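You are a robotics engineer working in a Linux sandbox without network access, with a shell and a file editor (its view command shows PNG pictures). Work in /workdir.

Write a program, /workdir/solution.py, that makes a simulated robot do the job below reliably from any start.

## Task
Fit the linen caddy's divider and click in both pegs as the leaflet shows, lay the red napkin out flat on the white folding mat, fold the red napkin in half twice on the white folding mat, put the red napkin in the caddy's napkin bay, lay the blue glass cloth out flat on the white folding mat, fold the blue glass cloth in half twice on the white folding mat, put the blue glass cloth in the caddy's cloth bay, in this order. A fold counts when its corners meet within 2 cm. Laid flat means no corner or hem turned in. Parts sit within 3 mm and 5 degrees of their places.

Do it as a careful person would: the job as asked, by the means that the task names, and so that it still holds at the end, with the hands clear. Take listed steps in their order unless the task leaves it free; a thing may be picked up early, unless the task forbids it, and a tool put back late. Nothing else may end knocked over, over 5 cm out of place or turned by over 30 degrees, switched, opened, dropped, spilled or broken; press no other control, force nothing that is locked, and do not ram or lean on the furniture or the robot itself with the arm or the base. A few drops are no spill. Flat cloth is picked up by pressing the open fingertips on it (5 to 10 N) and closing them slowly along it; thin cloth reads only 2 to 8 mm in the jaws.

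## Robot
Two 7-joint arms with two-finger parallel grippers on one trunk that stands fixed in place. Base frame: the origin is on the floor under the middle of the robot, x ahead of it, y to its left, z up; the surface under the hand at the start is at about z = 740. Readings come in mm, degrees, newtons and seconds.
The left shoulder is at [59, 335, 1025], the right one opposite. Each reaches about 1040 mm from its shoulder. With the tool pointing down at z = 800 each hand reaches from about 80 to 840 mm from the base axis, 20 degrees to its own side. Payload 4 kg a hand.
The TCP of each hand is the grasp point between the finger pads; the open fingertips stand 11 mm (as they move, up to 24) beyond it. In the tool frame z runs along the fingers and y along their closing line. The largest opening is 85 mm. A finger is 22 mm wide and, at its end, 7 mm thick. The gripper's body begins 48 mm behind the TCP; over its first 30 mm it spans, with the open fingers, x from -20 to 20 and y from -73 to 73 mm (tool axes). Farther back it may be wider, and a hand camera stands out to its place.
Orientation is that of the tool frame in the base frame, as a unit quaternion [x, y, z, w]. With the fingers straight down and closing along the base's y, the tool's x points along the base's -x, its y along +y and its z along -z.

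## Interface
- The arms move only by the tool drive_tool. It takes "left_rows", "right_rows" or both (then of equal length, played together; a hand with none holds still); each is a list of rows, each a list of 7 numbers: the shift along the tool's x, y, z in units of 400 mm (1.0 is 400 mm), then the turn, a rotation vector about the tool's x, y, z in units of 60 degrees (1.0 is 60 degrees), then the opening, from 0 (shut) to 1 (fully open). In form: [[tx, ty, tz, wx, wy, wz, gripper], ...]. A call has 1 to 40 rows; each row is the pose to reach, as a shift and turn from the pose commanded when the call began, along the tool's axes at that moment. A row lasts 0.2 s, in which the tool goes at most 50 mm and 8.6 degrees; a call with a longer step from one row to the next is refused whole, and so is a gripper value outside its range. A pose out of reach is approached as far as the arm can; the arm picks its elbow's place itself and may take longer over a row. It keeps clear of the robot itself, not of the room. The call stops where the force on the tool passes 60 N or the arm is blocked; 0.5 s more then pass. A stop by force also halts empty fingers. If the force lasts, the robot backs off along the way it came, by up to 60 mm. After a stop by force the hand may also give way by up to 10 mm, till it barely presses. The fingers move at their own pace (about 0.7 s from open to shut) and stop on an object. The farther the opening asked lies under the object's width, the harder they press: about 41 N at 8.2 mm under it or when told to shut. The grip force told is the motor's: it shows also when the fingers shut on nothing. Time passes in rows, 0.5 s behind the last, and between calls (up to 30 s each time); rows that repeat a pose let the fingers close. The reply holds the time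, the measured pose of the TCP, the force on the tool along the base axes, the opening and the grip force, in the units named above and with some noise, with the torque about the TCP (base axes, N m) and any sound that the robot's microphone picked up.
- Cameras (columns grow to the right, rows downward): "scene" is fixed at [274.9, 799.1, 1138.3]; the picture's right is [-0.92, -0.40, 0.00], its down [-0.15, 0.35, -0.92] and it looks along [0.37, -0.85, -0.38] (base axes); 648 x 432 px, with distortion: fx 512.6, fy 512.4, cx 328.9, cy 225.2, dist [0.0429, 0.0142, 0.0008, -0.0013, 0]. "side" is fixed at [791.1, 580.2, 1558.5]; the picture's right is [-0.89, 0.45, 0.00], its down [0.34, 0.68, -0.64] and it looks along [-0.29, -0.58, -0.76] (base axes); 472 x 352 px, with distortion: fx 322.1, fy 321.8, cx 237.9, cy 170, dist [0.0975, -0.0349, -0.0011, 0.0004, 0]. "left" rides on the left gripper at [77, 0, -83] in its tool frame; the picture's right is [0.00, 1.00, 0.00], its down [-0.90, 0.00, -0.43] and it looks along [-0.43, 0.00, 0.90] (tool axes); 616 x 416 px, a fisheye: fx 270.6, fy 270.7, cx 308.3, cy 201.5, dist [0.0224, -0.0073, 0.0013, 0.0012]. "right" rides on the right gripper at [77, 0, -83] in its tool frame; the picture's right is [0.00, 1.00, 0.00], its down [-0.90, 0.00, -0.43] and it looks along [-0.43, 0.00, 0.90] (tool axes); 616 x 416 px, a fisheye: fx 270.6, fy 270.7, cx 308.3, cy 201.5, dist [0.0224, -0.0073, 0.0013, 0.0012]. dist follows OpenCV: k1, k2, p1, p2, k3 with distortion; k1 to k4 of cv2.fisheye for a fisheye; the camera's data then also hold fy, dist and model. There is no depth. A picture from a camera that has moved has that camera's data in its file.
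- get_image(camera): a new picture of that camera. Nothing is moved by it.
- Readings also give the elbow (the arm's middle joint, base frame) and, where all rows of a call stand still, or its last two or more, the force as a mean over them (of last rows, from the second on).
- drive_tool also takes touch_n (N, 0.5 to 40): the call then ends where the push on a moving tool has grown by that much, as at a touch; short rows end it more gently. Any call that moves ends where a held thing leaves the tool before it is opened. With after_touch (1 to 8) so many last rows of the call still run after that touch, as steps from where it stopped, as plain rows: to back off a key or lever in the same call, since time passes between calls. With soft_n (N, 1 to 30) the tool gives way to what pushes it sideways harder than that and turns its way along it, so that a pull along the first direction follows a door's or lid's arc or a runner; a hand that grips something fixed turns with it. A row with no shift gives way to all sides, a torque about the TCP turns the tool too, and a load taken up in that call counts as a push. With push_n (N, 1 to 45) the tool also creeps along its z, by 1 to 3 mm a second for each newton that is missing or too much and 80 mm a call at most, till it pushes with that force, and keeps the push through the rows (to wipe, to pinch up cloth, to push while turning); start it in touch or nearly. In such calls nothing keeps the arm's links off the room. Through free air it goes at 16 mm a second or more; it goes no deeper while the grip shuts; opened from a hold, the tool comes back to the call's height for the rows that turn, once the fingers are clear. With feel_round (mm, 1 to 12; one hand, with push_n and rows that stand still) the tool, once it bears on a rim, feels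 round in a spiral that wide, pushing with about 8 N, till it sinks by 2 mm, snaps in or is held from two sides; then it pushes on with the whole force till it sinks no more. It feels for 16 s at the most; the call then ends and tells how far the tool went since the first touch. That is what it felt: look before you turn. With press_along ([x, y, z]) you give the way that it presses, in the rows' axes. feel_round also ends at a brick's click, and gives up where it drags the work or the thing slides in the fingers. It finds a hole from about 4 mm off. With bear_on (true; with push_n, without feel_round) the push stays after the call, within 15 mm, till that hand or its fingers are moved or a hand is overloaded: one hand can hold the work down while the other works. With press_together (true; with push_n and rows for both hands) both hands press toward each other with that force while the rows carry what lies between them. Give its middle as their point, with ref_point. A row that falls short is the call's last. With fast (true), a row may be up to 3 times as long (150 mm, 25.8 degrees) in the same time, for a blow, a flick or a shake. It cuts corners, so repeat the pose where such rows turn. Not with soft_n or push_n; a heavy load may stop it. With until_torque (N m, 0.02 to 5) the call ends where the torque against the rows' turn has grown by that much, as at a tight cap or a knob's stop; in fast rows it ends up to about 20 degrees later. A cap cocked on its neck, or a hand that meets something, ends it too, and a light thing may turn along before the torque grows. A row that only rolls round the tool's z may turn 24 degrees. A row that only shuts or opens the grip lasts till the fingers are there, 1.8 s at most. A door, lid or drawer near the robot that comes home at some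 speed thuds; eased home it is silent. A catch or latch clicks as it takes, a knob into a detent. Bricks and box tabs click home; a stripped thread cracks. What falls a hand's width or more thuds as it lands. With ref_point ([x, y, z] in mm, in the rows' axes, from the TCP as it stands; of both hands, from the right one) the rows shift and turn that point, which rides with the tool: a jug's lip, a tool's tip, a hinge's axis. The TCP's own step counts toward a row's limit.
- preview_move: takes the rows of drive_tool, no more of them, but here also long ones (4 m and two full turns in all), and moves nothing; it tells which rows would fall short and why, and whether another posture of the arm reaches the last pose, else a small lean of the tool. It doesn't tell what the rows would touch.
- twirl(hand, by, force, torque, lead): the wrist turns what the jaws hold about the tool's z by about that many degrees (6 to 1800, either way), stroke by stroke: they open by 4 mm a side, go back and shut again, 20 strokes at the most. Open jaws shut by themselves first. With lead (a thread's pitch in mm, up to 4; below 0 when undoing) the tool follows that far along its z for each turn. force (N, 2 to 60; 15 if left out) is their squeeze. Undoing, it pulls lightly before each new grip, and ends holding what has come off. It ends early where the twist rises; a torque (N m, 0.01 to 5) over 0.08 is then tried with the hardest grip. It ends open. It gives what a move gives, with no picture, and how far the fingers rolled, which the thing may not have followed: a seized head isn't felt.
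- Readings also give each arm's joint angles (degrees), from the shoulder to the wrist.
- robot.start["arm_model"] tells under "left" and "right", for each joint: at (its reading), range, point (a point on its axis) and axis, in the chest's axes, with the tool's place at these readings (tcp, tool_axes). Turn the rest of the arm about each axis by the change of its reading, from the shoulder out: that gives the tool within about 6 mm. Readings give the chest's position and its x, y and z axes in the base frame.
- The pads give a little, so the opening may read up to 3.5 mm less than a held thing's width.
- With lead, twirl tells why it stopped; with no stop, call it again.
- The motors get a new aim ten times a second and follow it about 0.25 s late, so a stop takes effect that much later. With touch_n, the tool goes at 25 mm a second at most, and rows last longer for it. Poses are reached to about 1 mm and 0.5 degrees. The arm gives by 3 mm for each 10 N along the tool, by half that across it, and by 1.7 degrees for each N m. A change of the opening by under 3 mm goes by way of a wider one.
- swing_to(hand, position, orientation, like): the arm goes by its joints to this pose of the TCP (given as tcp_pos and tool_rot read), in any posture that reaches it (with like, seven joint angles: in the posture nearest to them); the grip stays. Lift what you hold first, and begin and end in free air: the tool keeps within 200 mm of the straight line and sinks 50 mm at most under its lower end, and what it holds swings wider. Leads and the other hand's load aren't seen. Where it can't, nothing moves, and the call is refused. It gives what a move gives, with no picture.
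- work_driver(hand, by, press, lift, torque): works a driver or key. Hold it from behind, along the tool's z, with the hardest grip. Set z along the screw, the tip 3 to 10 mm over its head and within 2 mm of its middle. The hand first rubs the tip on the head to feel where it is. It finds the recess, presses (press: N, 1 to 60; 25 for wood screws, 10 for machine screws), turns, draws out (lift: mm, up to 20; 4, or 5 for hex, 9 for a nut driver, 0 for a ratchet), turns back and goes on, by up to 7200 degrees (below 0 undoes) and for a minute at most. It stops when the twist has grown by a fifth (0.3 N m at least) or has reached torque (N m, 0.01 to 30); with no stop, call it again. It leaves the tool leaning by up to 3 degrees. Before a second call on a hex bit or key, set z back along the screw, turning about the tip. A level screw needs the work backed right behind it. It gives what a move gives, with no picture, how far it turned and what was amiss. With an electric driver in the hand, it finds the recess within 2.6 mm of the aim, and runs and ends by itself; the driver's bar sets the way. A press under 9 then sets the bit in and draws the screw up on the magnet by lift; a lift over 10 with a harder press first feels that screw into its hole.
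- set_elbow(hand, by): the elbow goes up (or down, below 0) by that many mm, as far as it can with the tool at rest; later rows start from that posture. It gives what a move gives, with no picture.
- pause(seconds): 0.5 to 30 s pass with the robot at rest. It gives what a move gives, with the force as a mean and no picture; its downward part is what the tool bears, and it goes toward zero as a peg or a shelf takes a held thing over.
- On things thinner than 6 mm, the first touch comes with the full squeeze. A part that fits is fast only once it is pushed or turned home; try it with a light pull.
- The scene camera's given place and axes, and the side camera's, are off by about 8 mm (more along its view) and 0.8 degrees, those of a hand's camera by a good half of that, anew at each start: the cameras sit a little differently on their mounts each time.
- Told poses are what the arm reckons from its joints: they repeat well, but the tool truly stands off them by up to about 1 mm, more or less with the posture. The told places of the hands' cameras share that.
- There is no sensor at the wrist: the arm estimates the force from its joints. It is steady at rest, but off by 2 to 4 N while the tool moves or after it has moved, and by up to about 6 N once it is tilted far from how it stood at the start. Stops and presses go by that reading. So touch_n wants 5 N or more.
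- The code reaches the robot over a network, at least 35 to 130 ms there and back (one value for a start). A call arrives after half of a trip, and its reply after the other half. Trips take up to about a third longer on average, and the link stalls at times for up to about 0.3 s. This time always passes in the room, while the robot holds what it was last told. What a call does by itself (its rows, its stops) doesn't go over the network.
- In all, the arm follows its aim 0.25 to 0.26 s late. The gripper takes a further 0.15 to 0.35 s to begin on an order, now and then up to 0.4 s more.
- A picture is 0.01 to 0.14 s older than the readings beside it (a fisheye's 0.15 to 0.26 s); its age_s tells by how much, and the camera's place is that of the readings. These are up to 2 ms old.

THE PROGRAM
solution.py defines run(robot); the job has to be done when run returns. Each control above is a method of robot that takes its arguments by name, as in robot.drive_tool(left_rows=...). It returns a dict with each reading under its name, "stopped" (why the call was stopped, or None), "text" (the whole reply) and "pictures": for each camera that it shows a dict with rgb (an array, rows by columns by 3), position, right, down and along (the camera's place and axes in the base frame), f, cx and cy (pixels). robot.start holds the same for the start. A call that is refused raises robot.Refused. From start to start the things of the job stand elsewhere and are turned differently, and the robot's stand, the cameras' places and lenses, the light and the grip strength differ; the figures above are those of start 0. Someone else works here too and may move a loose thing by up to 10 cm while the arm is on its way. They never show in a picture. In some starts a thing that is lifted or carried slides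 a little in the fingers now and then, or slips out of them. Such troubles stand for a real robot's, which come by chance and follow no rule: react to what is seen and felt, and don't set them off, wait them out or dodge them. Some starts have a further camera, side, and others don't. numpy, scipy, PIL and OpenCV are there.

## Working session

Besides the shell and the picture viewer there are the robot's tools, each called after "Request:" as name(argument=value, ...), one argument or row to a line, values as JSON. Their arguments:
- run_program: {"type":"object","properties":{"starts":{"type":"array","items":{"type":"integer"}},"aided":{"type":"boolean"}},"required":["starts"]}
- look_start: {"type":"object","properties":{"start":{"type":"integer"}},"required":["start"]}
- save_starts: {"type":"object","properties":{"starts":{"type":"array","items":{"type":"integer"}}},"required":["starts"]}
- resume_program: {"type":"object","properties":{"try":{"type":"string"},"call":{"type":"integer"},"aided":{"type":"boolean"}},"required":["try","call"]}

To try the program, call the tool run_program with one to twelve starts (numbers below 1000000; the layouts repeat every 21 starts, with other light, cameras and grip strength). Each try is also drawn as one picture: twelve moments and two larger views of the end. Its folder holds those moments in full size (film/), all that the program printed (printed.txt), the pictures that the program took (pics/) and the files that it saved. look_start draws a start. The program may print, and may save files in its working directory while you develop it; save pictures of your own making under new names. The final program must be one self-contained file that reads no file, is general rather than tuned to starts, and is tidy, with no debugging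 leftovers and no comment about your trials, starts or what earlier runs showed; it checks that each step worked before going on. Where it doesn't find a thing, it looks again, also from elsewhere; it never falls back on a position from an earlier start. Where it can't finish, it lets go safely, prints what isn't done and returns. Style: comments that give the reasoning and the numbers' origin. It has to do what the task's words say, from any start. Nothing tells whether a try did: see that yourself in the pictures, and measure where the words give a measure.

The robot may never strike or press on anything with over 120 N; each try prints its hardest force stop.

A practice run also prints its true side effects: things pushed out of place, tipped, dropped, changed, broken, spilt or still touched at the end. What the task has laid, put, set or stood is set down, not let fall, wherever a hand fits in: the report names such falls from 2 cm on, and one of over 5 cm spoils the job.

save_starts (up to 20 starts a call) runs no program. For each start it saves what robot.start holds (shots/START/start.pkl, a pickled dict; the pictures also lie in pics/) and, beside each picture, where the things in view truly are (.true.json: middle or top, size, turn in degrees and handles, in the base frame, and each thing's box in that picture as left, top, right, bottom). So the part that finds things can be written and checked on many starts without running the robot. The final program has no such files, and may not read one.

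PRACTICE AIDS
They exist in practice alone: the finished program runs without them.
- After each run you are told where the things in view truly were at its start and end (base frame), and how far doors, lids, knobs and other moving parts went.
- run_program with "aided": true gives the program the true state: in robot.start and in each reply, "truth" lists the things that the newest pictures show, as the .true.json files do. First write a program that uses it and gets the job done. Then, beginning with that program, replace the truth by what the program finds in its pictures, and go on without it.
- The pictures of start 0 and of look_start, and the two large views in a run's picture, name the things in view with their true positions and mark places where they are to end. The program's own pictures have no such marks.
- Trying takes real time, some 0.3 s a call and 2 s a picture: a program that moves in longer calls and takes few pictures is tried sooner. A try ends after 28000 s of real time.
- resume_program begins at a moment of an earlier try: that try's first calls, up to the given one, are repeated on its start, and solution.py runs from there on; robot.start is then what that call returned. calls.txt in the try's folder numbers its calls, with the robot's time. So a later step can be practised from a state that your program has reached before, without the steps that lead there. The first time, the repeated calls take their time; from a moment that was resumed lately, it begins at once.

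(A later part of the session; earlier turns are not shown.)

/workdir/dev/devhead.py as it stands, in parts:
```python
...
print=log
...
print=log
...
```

```bash
cd /workdir; cat dev/devhead.py; cat dev/setup_part.py; cat dev/e77.py; cat dev/mk.sh
```

```text
# ---- dev helpers
import time, os, sys, json, pickle
np.set_printoptions(precision=1, suppress=True, linewidth=200)
def show(b,h,tag=''):
    s=b.state; print(tag,h,'t',s['time_s'],'p',s[h+'_tcp_pos'],'F',s[h+'_contact_force'],'o',s[h+'_opening'],'gf',s[h+'_grasp_force'],'q',np.round(s[h+'_joint angles']).astype(int).tolist(), ('STOP '+s['stopped'][:90]) if s['stopped'] else '')
def truth(b,name):
    for t in b.state.get('truth',[]):
        if t['name']==name: return t
def T(b,N,tag=''):
    t=truth(b,N); print(tag,'t=%.1f'%b.state['time_s'],t and (np.array(t['own_corners']).astype(int).tolist(),t['lies_open'],t['top_z']))
def loadpic(f):
    c={k:(np.array(v) if isinstance(v,list) else v) for k,v in json.load(open(f.replace('.png','.json'))).items()}
    c['rgb']=cv2.imread(f)[...,::-1].copy(); return c
def ortho(c,x0,x1,y0,y1,z,res=1.0):
    xs=np.arange(x1,x0,-res); ys=np.arange(y1,y0,-res); X,Y=np.meshgrid(xs,ys,indexing='ij')
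    uv=project(c,np.stack([X,Y,np.full_like(X,z)],-1)).astype(np.float32)
    return cv2.remap(c['rgb'],uv[...,0],uv[...,1],cv2.INTER_CUBIC)
_logf=None
def log(*a):
    global _logf
    if _logf is None: _logf=open('log.txt','w')
    _logf.write(' '.join(str(x) for x in a)+'\n'); _logf.flush()
_print=print
print=log
def tool_of(c):
    F=camera_axes(c); M=np.array([[0,1,0],[-.9,0,-.43],[-.43,0,.9]]).T; M/=np.linalg.norm(M,axis=0); R=F@np.linalg.inv(M); return c['position']-R@[77,0,-83],R
def loadhand(f,err=None,g=85):
    c=loadpic(f); p,R=tool_of(c)
    if err is not None: c=remounted(c,err)
    c['free']=free_pixels(c,p,R,g); return c
_mounts={}
def tool_at(c,s,h):
    if (s,h) not in _mounts:
        st=pickle.load(open('/workdir/shots/%d/start.pkl'%s,'rb')); c0=st['pictures'][h]; R=Rotation.from_quat(st[h+'_tool_rot']).as_matrix()
        _mounts[s,h]=(R.T@(np.array(c0['position'])-st[h+'_tcp_pos']),R.T@camera_axes(c0),st[h+'_opening'])
    t,M,g=_mounts[s,h]; R=Rotation.from_matrix(camera_axes(c)@np.linalg.inv(M)).as_matrix(); return c['position']-R@t,R,g
def probe(bench,what,tag=''):
    b=bench.bot
    if 'truth' not in b.state: return
    n={'red':'red marker peg','blue':'blue marker peg','divider':'caddy divider'}[what]
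    b.picture('scene'); t=truth(b,n); c=truth(b,'linen caddy')
    print('   TRUTH',tag,what,t and (t['centre'],t['yaw'],t['tilt']),'caddy',c and (c['centre'][:2],c['yaw']))
def log(*a,end='\n'):
    global _logf
    if _logf is None: _logf=open('log.txt','w')
    _logf.write(' '.join(str(x) for x in a)+end); _logf.flush()
print=log
_NAMES={'red':'red napkin','blue':'blue glass cloth'}
_n=[0]; _last={}
def cloth_truth(bench):
    t=truth(bench.bot,_NAMES[bench.colour]) if 'truth' in bench.bot.state else None
    return t
def spreads(c):
    d=lambda i,j:int(np.linalg.norm(c[i]-c[j]))
    return [d(0,1),d(1,2),d(2,3),d(3,0),d(0,2),d(1,3)]
def cloth_probe(bench,tag):
    t=cloth_truth(bench)
    if t:
        c=np.array(t['own_corners']); print('  TRUTH',tag,'t=%.0f'%bench.bot.state['time_s'],(c-at(bench.mat,742)).astype(int).tolist(),'open',t['lies_open'],'top',int(t['top_z'])-742,'d',spreads(c))
def sketch(bench,colour,cam,outline,target):
    _n[0]+=1; bench.colour=colour
    v=TopView(cam,target,260,744,1.0); im=np.ascontiguousarray(v.rgb[::-1,::-1,::-1])
    px=lambda p:(int(round(519-(p[1]-v.origin[1]))),int(round(519-(p[0]-v.origin[0]))))
    t=cloth_truth(bench)
    if outline is not None:
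        for p in outline.rim[::3]: cv2.circle(im,px(p),0,(0,255,0),-1)
    if t:
        for k,p in enumerate(t['own_corners']): cv2.circle(im,px(p),4,(0,255,255),1); cv2.putText(im,'%d:%d'%(k,p[2]-742),(px(p)[0]+5,px(p)[1]),0,0.5,(0,0,0),1)
    cv2.putText(im,'%d t%.0f %s'%(_n[0],bench.bot.state['time_s'],t and t['lies_open']),(5,25),0,0.8,(255,0,255),2)
    _last.update(im=im,px=px,name='look%02d.jpg'%_n[0]); cv2.imwrite(_last['name'],im)
    pickle.dump(dict(colour=colour,rim=outline and outline.rim,truth=t,mat=bench.mat,cam={k:x for k,x in cam.items() if k not in ('red','blue','white','grey','light')},tint=bench.eyes.tint[cam['hand']],target=target),open('look%02d.pkl'%_n[0],'wb'))
    print('LOOK',_n[0],colour,outline and 'area %.2f box %s whole %s'%(outline.area/CLOTH_SIDES[colour].prod(),length(outline.box-np.roll(outline.box,1,0))[:2],outline.whole)); cloth_probe(bench,'')
def mark(bench,tag,grips,odds):
    t=cloth_truth(bench); near=[]
    for g in grips:
        cv2.arrowedLine(_last['im'],_last['px'](g.edge-g.outside*g.inward),_last['px'](g.edge+(g.width-g.outside)*g.inward),(255,0,255),2)
        if t: d=length((np.array(t['own_corners'])-g.edge)[:,:2]); o=np.array(t['own_corners'])[d.argmin()]-g.edge; near.append(('c%d'%d.argmin(),int(o@g.inward),int(o@np.cross(UP,g.inward)),'z%d'%(o[2]+g.edge[2]-742)))
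    cv2.putText(_last['im'],tag,(5,510),0,0.7,(255,0,255),2); cv2.imwrite(_last['name'],_last['im'])
    print(' MOVE',tag,np.round(odds,2).tolist(),near)
def checkpoint(bench,tag):
    api=bench.bot.api; ov=bench.overview; al=bench.eyes.album; st=bench.bot.state
    bench.bot.api=None; bench.overview=[]; bench.eyes.album={h:[None]*8 for h in HANDS}; bench.bot.state={k:v for k,v in st.items() if k!='pictures'}
    d={k:v for k,v in bench.__dict__.items() if k not in ('bot','eyes','caddy')}
    pickle.dump(dict(empty=bench.bot.empty,bench=d,caddy=bench.caddy.__dict__,error=bench.eyes.error,tint=bench.eyes.tint,arm_model=st['arm_model']),open('bench.pkl','wb'))
    bench.bot.api=api; bench.overview=ov; bench.eyes.album=al; bench.bot.state=st
    print('CHECKPOINT',tag,'t',st['time_s'],'real %.0f'%(time.time()-_t0),'cpu %.0f'%time.process_time())
_t0=time.time()
def restored(robot,folder):
    d=pickle.load(open('/workdir/runs/%s/bench.pkl'%folder,'rb')); robot.start.setdefault('arm_model',d['arm_model']); robot.start.setdefault('pictures',{})
    bench=Bench(robot); bench.__dict__.update(d['bench']); bench.caddy=Caddy.__new__(Caddy); bench.caddy.__dict__.update(d['caddy'])
    bench.bot.empty=d.get('empty',bench.bot.empty); bench.eyes.error,bench.eyes.tint=d['error'],d['tint']; bench.eyes.album={h:[None]*8 for h in HANDS}
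    return bench
def own(bench): return np.array(cloth_truth(bench)['own_corners'])
def joints(bench,tag=''): print('   q',tag,{h[0]:np.round(bench.bot.state[h+'_joint angles']).astype(int).tolist() for h in HANDS})
def in_jaws(bench,hands):
    t=cloth_truth(bench); out=''
    if t:
        for h in hands:
            d=(np.array(t['own_corners'])-bench.bot.tips(h))@bench.bot.axes(h); o=np.argsort(length(d))
            for k in [o[0]]+[j for j in o[1:] if length(d[j])<45]: out+=' %s:c%d%s'%(h[0],k,(d[k]*[1,1,-1]).round().astype(int).tolist())
    return out
def START():
    import re
    m=re.search(r'start(\d+)',os.getcwd()); return int(m.group(1)) if m else -1
P=dict(short=2,drag_x=-30,until=260,tipW=32,wider=9,press=12,stow='spine',spineW=46,iron=1.5,ironF=8,beyond=True,first=(50,38,2.2),second=[(50,42,4)],level1=8,level2=12,fsmooth=True)
def defects(bench,corners,gaps):
    t=cloth_truth(bench)
    if t is None or corners is None: return
    out=''
    for k,c in enumerate(np.array(t['own_corners'])):
        j=length((corners-c)[:,:2]).argmin(); u=unit(corners.mean(0)-corners[j]); d=c-corners[j]; m=corners[j]-bench.mat
        out+=' c%d%s%s(in %.0f side %.0f z %.0f gap %.0f)'%(k,'NF'[int(m[0]>0)],'RL'[int(m[1]>0)],d@u,d@np.cross(UP,u),c[2]-742,gaps[j])
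    print('  DEFECTS',out,'d',spreads(np.array(t['own_corners']))[:4],'open',t['lies_open'])
def jaw_pictures(bench,hands,tag):
    if 'truth' not in bench.bot.state: return
    for h in hands:
        cam=bench.eyes.look(h); _n.append(0); b=bench.bot
        d=(own(bench)-b.tips(h))@b.axes(h)*[1,1,-1]
        pickle.dump(dict(cam={k:x for k,x in cam.items() if k not in ('red','blue','white','grey','light')},tint=bench.eyes.tint[h],colour=bench.colour,d=d,o=b.opening(h),tag=tag),open('jaw%02d.pkl'%len(_n),'wb'))
def close_up(bench,point,tag):
    if 'truth' not in bench.bot.state: return
    h='left' if point[1]>bench.mat[1] else 'right'
    try:
        bench.alone(h); cam=bench.eyes.view(h,point,190)
    except Setback: return
    pickle.dump(dict(cam={k:x for k,x in cam.items() if k not in ('red','blue','white','grey','light')},tint=bench.eyes.tint[h],colour=bench.colour,corners=own(bench),point=point),open('close_%s.pkl'%tag,'wb'))
ROUNDS=14
MASKS=[]
def report(bench,tag,outline):
    t=cloth_truth(bench); c,g=outline.corners(); out='%s t=%.0f sides %s'%(tag,bench.bot.state['time_s'],length(c-np.roll(c,1,0)).round().astype(int).tolist())
    if t:
        T=np.array(t['own_corners']); D=length((T[:,None]-T)[...,:2]); Z=(T[:,2]-742).astype(int).tolist()
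        if tag=='ONCE':
            pr=min(([(0,1),(3,2)],[(0,3),(1,2)]),key=lambda pr:sum(D[p] for p in pr)); out+=' ERR %s'%[(p,(T[p[1]]-T[p[0]]).round().astype(int).tolist()) for p in pr]
        else: out+=' SPREAD xy %.0f 3d %.0f %s'%(D.max(),length(T[:,None]-T).max(),(T-T.mean(0))[:,:2].round().astype(int).tolist())
        out+=' z %s top %d'%(Z,t['top_z']-742)
    if tag=='STOWED': L=bench.caddy.local(outline.rim)-bench.caddy.local(bench.caddy.bay(bench.colour)); out+=' in bay %s %s'%(L.min(0)[:2].round(),L.max(0)[:2].round())
    print(out); checkpoint(bench,tag)
P.update(short=2,first=(20,40,2.2),second=[(20,41,3.6),(22,42,3.6)],level1=5,level2=9,stow='hem',stowW=42,stowalong=22,stowdrop=4.5)
_L={}
def layers(bench,grips,way):
    """note which corners a fold moves"""
    t=cloth_truth(bench)
    if not t: return
    c=own(bench); order=np.argsort(c@way)
    if t['lies_open']>0.7:
        _L.clear(); _L['first']=way; _L['pairs']={}
        for h,g in grips.items():
            top=min(order[:2],key=lambda k:length(c[k]-g.edge)); side=np.cross(UP,way); side=side*np.sign(side@(c[top]-c.mean(0)))
            _L['pairs'][h]=(top,max(order[2:],key=lambda k:c[k]@side),side)
    elif 'pairs' in _L:
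        _L['second']=way; a,b=sorted(_L['pairs'].values(),key=lambda p:-p[2]@way); _L['stack']=[a[1],a[0],b[0],b[1]]
def report(bench,tag,outline):
    t=cloth_truth(bench); c,g=outline.corners(); out='%s t=%.0f sides %s'%(tag,bench.bot.state['time_s'],length(c-np.roll(c,1,0)).round().astype(int).tolist())
    if t and 'pairs' in _L:
        T=np.array(t['own_corners']); D=length((T[:,None]-T)[...,:2]); Z=(T[:,2]-742).astype(int)
        if tag=='ONCE':
            for h,(a,b,side) in sorted(_L['pairs'].items()): d=T[a]-T[b]; out+=' %s(ahead %.0f in %.0f z %d/%d)'%(h[0],d@_L['first'],-d@side,Z[a],Z[b])
        elif 'stack' in _L:
            S=_L['stack']; out+=' SPREAD xy %.0f 3d %.0f'%(D.max(),length(T[:,None]-T).max())
            ax=np.array([_L['second'],_L['first']]) if tag=='TWICE' else np.eye(3)[:2]
            out+=' L2-4 %s z %s'%(((T[S[1:]]-T[S[0]])@ax.T).round().astype(int).tolist(),Z[S].tolist())
        out+=' top %d'%(t['top_z']-742)
    if tag=='STOWED': L=bench.caddy.local(outline.rim)-bench.caddy.local(bench.caddy.bay(bench.colour)); out+=' in bay %s %s'%(L.min(0)[:2].round(),L.max(0)[:2].round())
    print(out); checkpoint(bench,tag)
def cs(bench, tag):
    if not cloth_truth(bench): return
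    T = own(bench) - at(bench.mat, 742); print(' ', tag, 't%.0f' % bench.bot.state['time_s'], T.round().astype(int).tolist(), 'top', int(cloth_truth(bench)['top_z'] - 742), 'd', spreads(T), 'open', cloth_truth(bench)['lies_open'])
def snap(bench, tag, cams=('scene', 'side')):
    for c in cams:
        try: cv2.imwrite('snap%02d_%s_%s.png' % (len(_n), tag, c), bench.bot.picture(c)['rgb'][..., ::-1])
        except Exception as e: pass
    _n.append(0)
def own_or_none(bench): return own(bench) if cloth_truth(bench) else None
def moved(bench, before, shifts):
    if before is not None: print('   nudged', [s[:2].round().astype(int).tolist() for s in shifts], '->', (own(bench) - before).round().astype(int).tolist())
def felt(bench, asked, heights):
    T = own_or_none(bench); out = ''
    for h, (point, inwards) in asked.items():
        out += ' | %s %.1f F%.0f' % (h[0], heights[h], bench.bot.force(h)[2])
        if T is not None and len(inwards): out += ' %s' % [int(min((point - c) @ n for n in inwards)) for c in T if length((c - point)[:2]) < 90]
    print('   felt', out)
P.update(nudgeF=5)
ROUNDS=30
P.update(first=(20,40,10,2.2),second=[(22,41,7,3.3),(18,42,8,3.6)],stand1=23,stand2=17,level1=6,level2=9,press=12,press2=15,trial=1,peels=1,closed=1,until=330)
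P.update(cap=500)
def caddy_probe(bench):
    c=truth(bench.bot,'linen caddy')
    if c:
        print('   caddy seen', (bench.caddy.middle+0*bench.caddy.y)[:2].round(1), '%.1f'%bearing(bench.caddy.x), 'true', c['centre'][:2], c['yaw'], bench.pegged)
DROPS=[]
def dev_drop(bench,hand,what):
    for d in DROPS:
        if d[0]==what:
            DROPS.remove(d); b=bench.bot; print('DEV DROP',d)
            b.move(hand,b.place(hand)+np.array(d[1],float), turn(UP,d[2])@b.axes(hand)); b.drive({hand:[(b.place(hand)+[k*8,0,k*3],b.axes(hand),40) for k in range(5)]}); b.pause(1)
            raise Setback('it slid from the fingers')
def own_or_none(bench): return own(bench) if getattr(bench,'colour',None) and cloth_truth(bench) else None

def dev_drop(bench,hand,what):
    for d in DROPS:
        if d[0]==what:
            DROPS.remove(d); b=bench.bot; print('DEV DROP',d)
            p=b.place(hand)+np.array(d[1],float); R=b.arm[hand].eased([p],turn([0,1,0],d[3] if len(d)>3 else 0)@turn(UP,d[2])@b.axes(hand))
            b.move(hand,p,R); b.drive({hand:[(b.place(hand)+[-k*8,0,k*3],b.axes(hand),40) for k in range(5)]}); b.pause(1)
            raise Setback('it slid from the fingers')
def stack(bench, tag):
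    t=cloth_truth(bench)
    if not t or 'pairs' not in _L: return
    T=np.array(t['own_corners']); Z=(T[:,2]-742).astype(int); out='   %s t%.0f'%(tag,bench.bot.state['time_s'])
    if 'stack' not in _L:
        for h,(a,b,side) in sorted(_L['pairs'].items()): d=T[a]-T[b]; out+=' %s(ahead %.0f in %.0f z %d/%d)'%(h[0],d@_L['first'],-d@side,Z[a],Z[b])
    else:
        S=_L['stack']; ax=np.array([_L['second'],_L['first']])
        out+=' SPREAD 3d %.0f L2-4 %s z %s'%(length(T[:,None]-T).max(),((T[S[1:]]-T[S[0]])@ax.T).round().astype(int).tolist(),Z[S].tolist())
    print(out)
def close_up(bench,point,tag):
    if 'truth' not in bench.bot.state: return
    h='left' if point[1]>bench.mat[1]+50 else 'right'
    try:
        bench.alone(h); cam=bench.eyes.view(h,at(point,744),150)
    except Setback: return
    pickle.dump(dict(cam={k:x for k,x in cam.items() if k not in ('red','blue','white','grey','light')},tint=bench.eyes.tint[h],colour=bench.colour,corners=own(bench),point=point,L=dict(_L)),open('close_%s%d.pkl'%(tag,bench.bot.state['time_s']),'wb'))
P.update(first=((32,32),(17,17),4),second=((32,40),(16,30),0),give=8,pitch=20,level1=5,level2=8,prefer=30,aligns=2,closeups=True,press2=12)
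P.update(first=((32,32),(17,17),(3,3)),second=((32,40),(17,30),(-4,0)),aligns=3,drawF=5,stowW=38,closeups=False)
def layers(bench,grips,way):
    """note which corners a fold moves"""
    t=cloth_truth(bench)
    if not t: return
    c=own(bench); order=np.argsort(c@way)
    if t['lies_open']>0.7:
        _L.clear(); _L['first']=way; _L['pairs']={}
        for h,g in grips.items():
            top=min(order[:2],key=lambda k:length(c[k]-g.edge)); side=np.cross(UP,way); side=side*np.sign(side@(c[top]-c.mean(0)))
            _L['pairs'][h]=(top,max(order[2:],key=lambda k:c[k]@side),side)
    elif 'pairs' in _L:
        _L['second']=way; a,b=sorted(_L['pairs'].values(),key=lambda p:-p[2]@way); _L['stack']=[a[1],a[0],b[0],b[1]]
P.update(first=(((40, 3.2), (40, 3.2)), (6, 6), (-10, 2)), second=(((50, 4.5), (40, 3)), (4, 1), (-11, -4)), stop=6, mid=0.46, stowgrip=(50,7,5), sweep_pitch=-3)
P.update(stop=22, margin=28, cornergrip=(46, 5), stowsnap=False)
def stow_snap(bench, tag):
    if P['stowsnap']: snap(bench, tag, ('scene',))
P.update(veer=8)
P.update(margin=45, first=(((40, 3.2), (40, 3.2)), (6, 6), (-10, 7)))
P.update(margin=35)
P.update(over=80, stowgrip=(46,7,5))
import traceback
def setup(robot):
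    bench=Bench(robot); bench.survey(); bot=bench.bot
    allt={x['name']:x for x in list(robot.start['truth'])+list(bench.bot.state['truth'])}
    t=allt.get('parts holder') or allt['caddy divider']; c=np.array(t['centre']); a=heading(t['yaw'])
    if t['name']!='parts holder': c=c-[17,0,0]
    bench.holder=[(c-75*a,c+75*a,35,HOLDER_TOP),(c+[17,0,0]-94*a,c+[17,0,0]+94*a,12,804)]
    for n,x in allt.items():
        if 'peg' in n:
            p=np.array(x['centre'])
            if np.all(np.abs(p-bench.mat)[:2]<205):
                h='left' if p[1]>bench.mat[1] else 'right'; bench.alone(h)
                place,axes=bot.arm[h].easy(at(p,748),0,TIP)
                bot.travel({h:(place+45*UP,axes,60)}); bot.go({h:[(place,axes,60),(place,axes,0)]},rest=3)
                try: bot.travel({h:(*bot.arm[h].easy(np.array([bench.mat[0]-80,bench.mat[1]+480 if h=='left' else -720,790]),0,TIP),None)})
                except Setback: pass
                bot.go({h:[(None,None,60)]},rest=1); bot.move(h,bot.place(h)+80*UP)
            else: MASKS.append(p)
    return bench
_odds = corner_odds
def aided_odds(bench):
    def corner_odds(outline, trail):
        vertices, odds = _odds(outline, trail); t = cloth_truth(bench)
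        if not t: return vertices, odds
        T = np.array(t['own_corners'])
        return vertices, [0.95 if length((T - v.point)[:, :2]).min() < 18 else min(o, 0.5) for v, o in zip(vertices, odds)]
    globals()['corner_odds'] = corner_odds
def run(robot):
    global PATIENCE
    bench = setup(robot); k = START() // 21; aided_odds(bench); PATIENCE = 300
    colour = 'blue' if k % 2 else 'red'; bench.colour = colour
    if colour == 'blue': P['drag_x'] = 90
    P.update(stop=(6, 24)[k // 2 % 2], stowgrip=((50, 7, 5), (50, 7, 5), (42, 6, 4))[k % 3]); print('VARIANT', P['stop'], P['stowgrip'])
    try: put_away(bench, colour); print('ALLDONE')
    except Setback as e: print('SETBACK', e)
    except Exception: print(traceback.format_exc())
#!/bin/bash
# mk.sh experiment.py -> solution.py (library + dev helpers + experiment); also dev/lib.py
cd /workdir
cat src/[1-9]*.py dev/devhead.py > dev/lib.py
[ -n "$1" ] && cat dev/lib.py "$1" > solution.py && python3 -m py_compile solution.py
exit 0
```

```bash
cd /workdir; cp -r src src_v19; cat src/10_geometry.py | sed -n 1,60p; cat src/50_bench.py src/70_outline.py; grep -h "STOWED" runs/07[7-9]*/log.txt runs/08*/log.txt | sed 's/.*in bay/in bay/' ; python3 - <<'E'
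import glob,pickle
import numpy as np
for f in sorted(glob.glob('/workdir/runs/080*/bench.pkl'))[:12]:
    try: print(f[14:30],pickle.load(open(f,'rb'))['empty'])
    except Exception as e: print(e)
E
```

```text
import collections
import itertools

import numpy as np
import cv2
from scipy import ndimage, optimize
from scipy.spatial.transform import Rotation

HANDS = ('left', 'right')
SIDE = {'left': 1, 'right': -1}
UP = np.array([0.0, 0.0, 1.0])


# ---------------------------------------------------------------- geometry

def unit(v):
    v = np.asarray(v, float)
    return v / (np.linalg.norm(v, axis=-1, keepdims=True) + 1e-12)


def heading(degrees):
    """Level unit vector; 0 is straight ahead, 90 is the robot's left."""
    return np.array([np.cos(np.radians(degrees)), np.sin(np.radians(degrees)), 0.0])


def bearing(v):
    return float(np.degrees(np.arctan2(v[1], v[0])))


def wrap(degrees, period=360.0):
    return (degrees + period / 2) % period - period / 2


def at(point, z):
    return np.array([point[0], point[1], z], float)


def grid(*values):
    return np.stack(np.meshgrid(*values, indexing='ij'), -1).reshape(-1, len(values)).astype(float)


def length(v):
    return np.linalg.norm(v, axis=-1)


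def angle(a, b):
    return np.degrees(np.arccos(np.clip((unit(a) * unit(b)).sum(-1), -1, 1)))


def turn(axis, degrees):
    cross, radians = np.cross(np.eye(3), unit(axis)), np.radians(degrees)[..., None, None]
    return np.eye(3) + np.sin(radians) * cross + (1 - np.cos(radians)) * (cross @ cross)


def tool(yaw, lean=0.0):
    """Tool axes with the fingers down and the camera on the side `yaw`.

    `lean` swings the fingertips toward that side. It turns about the closing line, so both
    fingertips stay at one height."""
    return turn(UP, yaw) @ turn([0, 1, 0], -lean) @ np.diag([1.0, -1.0, -1.0])


# ---------------------------------------------------------------- the workplace

class Bench:
    """The robot, its cameras and what is known of the table."""

    def __init__(self, robot):
        self.bot = Robot(robot)
        self.eyes = Eyes(self.bot)
        self.mat = None  # the middle of its top
        self.mat_axes = None
        self.caddy = None
        self.pegged = []  # the colours of the pegs that are in
        self.holder = []  # as obstacles
        self.overview = []

    def survey(self):
        """Look over the table from three sides with each hand: it shows the things and calibrates the cameras."""
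        bot, eyes = self.bot, self.eyes
        posts = {'left': np.array([480.0, 200, 1010]), 'right': np.array([480.0, -230, 1010])}
        for hand in HANDS:
            # The arms may start wound up; a swing brings each into the elbow-up posture.
            if not bot.swing(hand, posts[hand], tool(0, 15)):
                bot.travel({hand: (posts[hand], tool(0, 15), None)})
        bot.go({h: [(None, None, 0)] for h in HANDS}, rest=3)
        bot.empty = {h: bot.opening(h) for h in HANDS}
        print('empty', bot.empty)  #DEV
        for yaw, lean in ((80, 40), (-80, 40), (0, 15)):
            bot.go({h: [(posts[h], tool(yaw, lean), bot.FULL)] for h in HANDS}, rest=2)
            for hand in HANDS:
                eyes.album[hand].append(eyes.noted(hand, bot.picture(hand)))
        for hand in HANDS:
            eyes.learn_mount(hand, posts[hand])
        taken = eyes.album['left'][-3:] + eyes.album['right'][-3:]
        mat = find_mat([eyes.corrected(cam) for cam in taken[1:4] + taken[5:]])
        if mat is None:
            raise Setback('the mat is not to be seen')
        self.mat, self.mat_axes = mat[:3], turn(UP, mat[3])
        for hand in HANDS:
            eyes.learn_tint(hand, self.mat)
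        self.overview = [eyes.corrected(cam) for cam in taken]
        self.caddy = find_caddy(self.overview, self.mat + [0, 200, 0], 450)
        if self.caddy is None:
            self.search_caddy()

    def alone(self, hand):
        """Park the other hand."""
        other = HANDS[hand == 'left']
        if np.linalg.norm(self.bot.place(other) - self.bot.parked(other)[0]) > 20:
            self.bot.travel({other: self.bot.parked(other)})

    def search_caddy(self, hand='left'):
        self.alone(hand)
        for along, aside in ((0, 380), (200, 380), (-120, 380), (0, 200)):
            target = self.mat + [along, aside, 0]
            found = find_caddy([self.eyes.view(hand, target, 330)], target, 350, self.pegged)
            if found:
                self.caddy = found
                return
        raise Setback("the caddy's sockets are not to be seen")

    def measure_caddy(self, hand='left'):
        """Look straight down on the sockets. Returns the picture."""
        self.alone(hand)
        for _ in range(2):
            target = (self.caddy.socket('red') + self.caddy.socket('blue')) / 2
            cam = self.eyes.view(hand, target, 220, yaws=bearing(self.caddy.x) + np.array([90, -90]), learn=not self.bot.holding(hand))
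            found = find_caddy([cam], target, 250, self.pegged)
            if found:
                self.caddy = found
                caddy_probe(self)  #DEV
                return cam
            self.search_caddy(hand)
        raise Setback("the caddy's sockets are not to be seen")

    def obstacles(self):
        return self.caddy.obstacles() + self.holder

    def obstacles_near(self, point):
        """Those that a hand at work on this point can meet.

        But for the middle of its bays the caddy counts as solid, since fingers astride a wall would pinch it."""
        bays = self.caddy.bay('red'), self.caddy.bay('blue')
        inside = any(np.abs(self.caddy.local(point) - self.caddy.local(bay))[:2].max() < BAY_HALF - 20 for bay in bays)
        solid = [(*bays, 97, CADDY_RIM)] * (not inside)
        return [each for each in self.obstacles() + solid if beside(point, *each[:3]) < 140]

    def on_mat(self, x, y, z=MAT_TOP):
        return at(self.mat + self.mat_axes @ [x, y, 0], z)

    def floor(self, point):
        """The height of what a thing at this place lies on."""
        if np.all(np.abs(self.caddy.local(point)[:2]) < [194, 97]):
            return CADDY_FLOOR
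        return MAT_TOP if np.all(np.abs((point - self.mat) @ self.mat_axes)[:2] < MAT_HALF) else TABLE


# ---------------------------------------------------------------- seeing cloth

CLOTH_SIDES = {'red': np.array([290.0, 290.0]), 'blue': np.array([263.0, 303.0])}  # as they lie when laid out
TAUT_SIDES = {'red': np.array([297.0, 297.0]), 'blue': np.array([275.0, 310.0])}  # and when drawn straight

Vertex = collections.namedtuple('Vertex', 'index point inward angle')


class Outline:
    """A cloth's outline from above: points 2 mm apart, counter-clockwise."""

    def __init__(self, rim, whole):
        self.whole = whole
        flat = rim[:, :2].astype(np.float32)
        if cv2.contourArea(flat, oriented=True) < 0:
            rim = rim[::-1]
        run = np.r_[0, np.cumsum(length(np.diff(rim, axis=0, append=rim[:1])))]
        self.rim = np.stack([np.interp(np.arange(0, run[-1], 2), run[:-1], values, period=run[-1]) for values in rim.T], -1)
        self.area = cv2.contourArea(flat)
        box = cv2.boxPoints(cv2.minAreaRect(flat))
        self.box = np.insert(box if cv2.contourArea(box, oriented=True) > 0 else box[::-1], 2, rim[0, 2], axis=1).astype(float)
        self.middle = self.box.mean(0)

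    def vertices(self):
        """The convex bends of the outline, judged over 24 mm each way."""
        before, after = (np.roll(self.rim, shift, 0) - self.rim for shift in (12, -12))
        angles = np.where(np.cross(after, before)[:, 2] > 0, angle(before, after), 180)
        return [Vertex(k, self.rim[k], unit(unit(before[k]) + unit(after[k])), angles[k])
                for k in np.flatnonzero((angles == ndimage.minimum_filter1d(angles, 21, mode='wrap')) & (angles < 150))]

    def stretch(self, first, last):
        return np.roll(self.rim, -first, 0)[:(last - first) % len(self.rim) + 1]

    def waviness(self, first, last):
        """How far the outline between two of its points strays from the straight line."""
        part = self.stretch(first, last)
        return length(np.cross(part - part[0], unit(part[-1] - part[0]))).max()

    def corners(self):
        """The four corners of a flat cloth, and how far short of each it ends.

        A corner is where its two hems would meet. Hems bow by 10 mm, so each is followed only near
        the corner, yet beyond the 25 mm that a pinched tip spoils."""
        def meeting(one, other):
            lines = []
            for part in (one, other):
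                dx, dy, x, y = cv2.fitLine(part[:, :2].astype(np.float32), cv2.DIST_HUBER, 2, 0.01, 0.01).ravel()
                lines.append((dy, -dx, dx * y - dy * x))
            meet = np.cross(*lines)
            return at(meet / (meet[2] + 1e-9), self.box[0, 2])

        found = []
        for corner in self.box:
            rim = np.roll(self.rim, -int(length(self.rim - corner).argmin()), 0)
            point = meeting(rim[14:48], rim[-48:-14])
            found.append(point if length(point - corner) < 45 and angle(rim[40] - rim[14], rim[-40] - rim[-14]) < 115 else corner)
        return np.array(found), np.array([length(self.rim - corner).min() for corner in found])

    def nearest(self, point):
        return int(length(self.rim - point).argmin())


def outline_in(cam, colour, centre, allowed, z=MAT_TOP + 2):
    """The largest patch of a colour where `allowed` holds, or None if it is too small for a cloth."""
    view = TopView(cam, centre, 330, z)
    patch = ((np.nan_to_num(shown(cam, colour, view.grid)) > 0.5) & allowed(view.grid)).astype(np.uint8)
    # The glass cloth's white stripes are 6 mm wide.
    patch = cv2.morphologyEx(patch, cv2.MORPH_CLOSE, cv2.getStructuringElement(cv2.MORPH_ELLIPSE, (13, 13)))
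    patch = cv2.morphologyEx(patch, cv2.MORPH_OPEN, np.ones((3, 3)))
    rim = max(cv2.findContours(patch, cv2.RETR_EXTERNAL, cv2.CHAIN_APPROX_NONE)[0], key=cv2.contourArea, default=None)
    if rim is None or cv2.contourArea(rim) < 4000:
        return None
    columns, rows = rim[:, 0].T
    whole = ndimage.binary_erosion(view.seen, iterations=4)[rows, columns].all()
    return Outline(ndimage.gaussian_filter1d(view.points(rim[:, 0]), 1.5, axis=0, mode='wrap'), whole)


def see_cloth(bench, colour, around):
    """The cloth's outline from straight above. It is sought around a point first, then all over the table."""
    bot = bench.bot

    def on_table(points):
        # The floor tiles, which are red too, show beyond the table's edge, 25 mm before the mat.
        x, y, _ = np.moveaxis((points - bench.mat) @ bench.mat_axes, -1, 0)
        for p in MASKS: x = np.where(length((points - p)[..., :2]) < 22, 999, x)  #DEV
        return (x > -MAT_HALF[0] - 22) & (x < 330) & (bench.caddy.local(points)[..., 1] < 95)

    for target in [around] + [bench.on_mat(x, y) for x, y in ((0, -350), (0, 0), (30, 290), (50, -620))]:
        for height in (420, 470, 500):
            hand = 'right' if target[1] < 130 else 'left'
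            other = HANDS[hand == 'left']
            bot.travel({hand: bot.viewing(hand, target, height), other: bot.parked(other)}, rest=2)
            cam = bench.eyes.look(hand)
            outline = outline_in(cam, colour, target, on_table)
            sketch(bench, colour, cam, outline, target)  #DEV
            if outline is None:
                break
            if outline.whole and length((outline.middle - target)[:2]) < 130:
                return outline
            target = outline.middle
        else:
            return outline
    raise Setback('the %s cloth is not to be seen' % colour)
in bay [-84. -82.] [86. 87.]
CHECKPOINT STOWED t 523.2 real 889 cpu 57
in bay [-83. -83.] [85. 86.]
CHECKPOINT STOWED t 538.0 real 921 cpu 58
in bay [-88. -74.] [88. 87.]
CHECKPOINT STOWED t 553.1 real 977 cpu 40
in bay [-90. -67.] [89. 95.]
CHECKPOINT STOWED t 577.5 real 1038 cpu 42
in bay [-70. -82.] [95. 86.]
CHECKPOINT STOWED t 490.3 real 792 cpu 60
in bay [-69. -75.] [95. 90.]
CHECKPOINT STOWED t 516.8 real 853 cpu 62
in bay [-78. -66.] [81. 94.]
CHECKPOINT STOWED t 531.3 real 952 cpu 40
in bay [-78. -66.] [80. 94.]
CHECKPOINT STOWED t 549.5 real 997 cpu 41
in bay [-77. -66.] [85. 94.]
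CHECKPOINT STOWED t 527.5 real 979 cpu 60
in bay [-76. -66.] [86. 94.]
CHECKPOINT STOWED t 548.2 real 1025 cpu 61
in bay [-74. -78.] [94. 66.]
CHECKPOINT STOWED t 477.5 real 1066 cpu 4
in bay [-75. -96.] [99. 65.]
CHECKPOINT STOWED t 479.3 real 122 cpu 3
in bay [-76. -97.] [98. 65.]
CHECKPOINT STOWED t 484.4 real 130 cpu 5
in bay [-106.  -74.] [49. 90.]
CHECKPOINT STOWED t 410.8 real 1049 cpu 29
in bay [-88. -99.] [83. 74.]
CHECKPOINT STOWED t 438.0 real 1119 cpu 32
in bay [-85. -71.] [99. 95.]
CHECKPOINT STOWED t 492.4 real 1318 cpu 41
in bay [-84. -70.] [103.  95.]
CHECKPOINT STOWED t 519.9 real 1370 cpu 45
in bay [-75. -69.] [85. 91.]
CHECKPOINT STOWED t 430.3 real 1089 cpu 26
in bay [-81. -70.] [81. 85.]
CHECKPOINT STOWED t 460.6 real 1167 cpu 30
in bay [-77. -98.] [89. 65.]
CHECKPOINT STOWED t 602.2 real 1487 cpu 53
in bay [-85. -94.] [88. 65.]
CHECKPOINT STOWED t 632.2 real 1542 cpu 56
in bay [-95. -87.] [55. 82.]
CHECKPOINT STOWED t 526.0 real 1311 cpu 28
in bay [-95. -93.] [63. 79.]
CHECKPOINT STOWED t 553.6 real 1365 cpu 32
in bay [-99. -95.] [97. 68.]
CHECKPOINT STOWED t 462.3 real 1299 cpu 34
in bay [-98. -95.] [98. 69.]
CHECKPOINT STOWED t 489.0 real 1353 cpu 37
in bay [-112.  -99.] [49. 85.]
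CHECKPOINT STOWED t 467.7 real 1281 cpu 34
in bay [-88. -71.] [69. 85.]
CHECKPOINT STOWED t 537.9 real 1513 cpu 47
in bay [-95. -67.] [112.  95.]
CHECKPOINT STOWED t 573.1 real 1585 cpu 50
in bay [-70. -78.] [89. 93.]
CHECKPOINT STOWED t 556.1 real 1503 cpu 60
in bay [-68. -79.] [95. 81.]
CHECKPOINT STOWED t 586.6 real 1569 cpu 62
in bay [-100.  -67.] [76. 83.]
CHECKPOINT STOWED t 481.7 real 103 cpu 4
080_start3801/be {'left': 0.0, 'right': 0.0}
080_start3825/be {'left': 0.0, 'right': 0.0}
080_start3851/be {'left': 0.0, 'right': 0.0}
080_start3865/be {'left': 0.0, 'right': 0.0}
080_start3899/be {'left': 0.0, 'right': 0.0}
080_start3931/be {'left': 0.0, 'right': 0.0}
080_start3955/be {'left': 0.0, 'right': 0.0}
080_start3979/be {'left': 0.0, 'right': 0.0}
080_start4003/be {'left': 0.0, 'right': 0.0}
080_start4027/be {'left': 0.0, 'right': 0.0}
080_start4037/be {'left': 0.0, 'right': 0.0}
```

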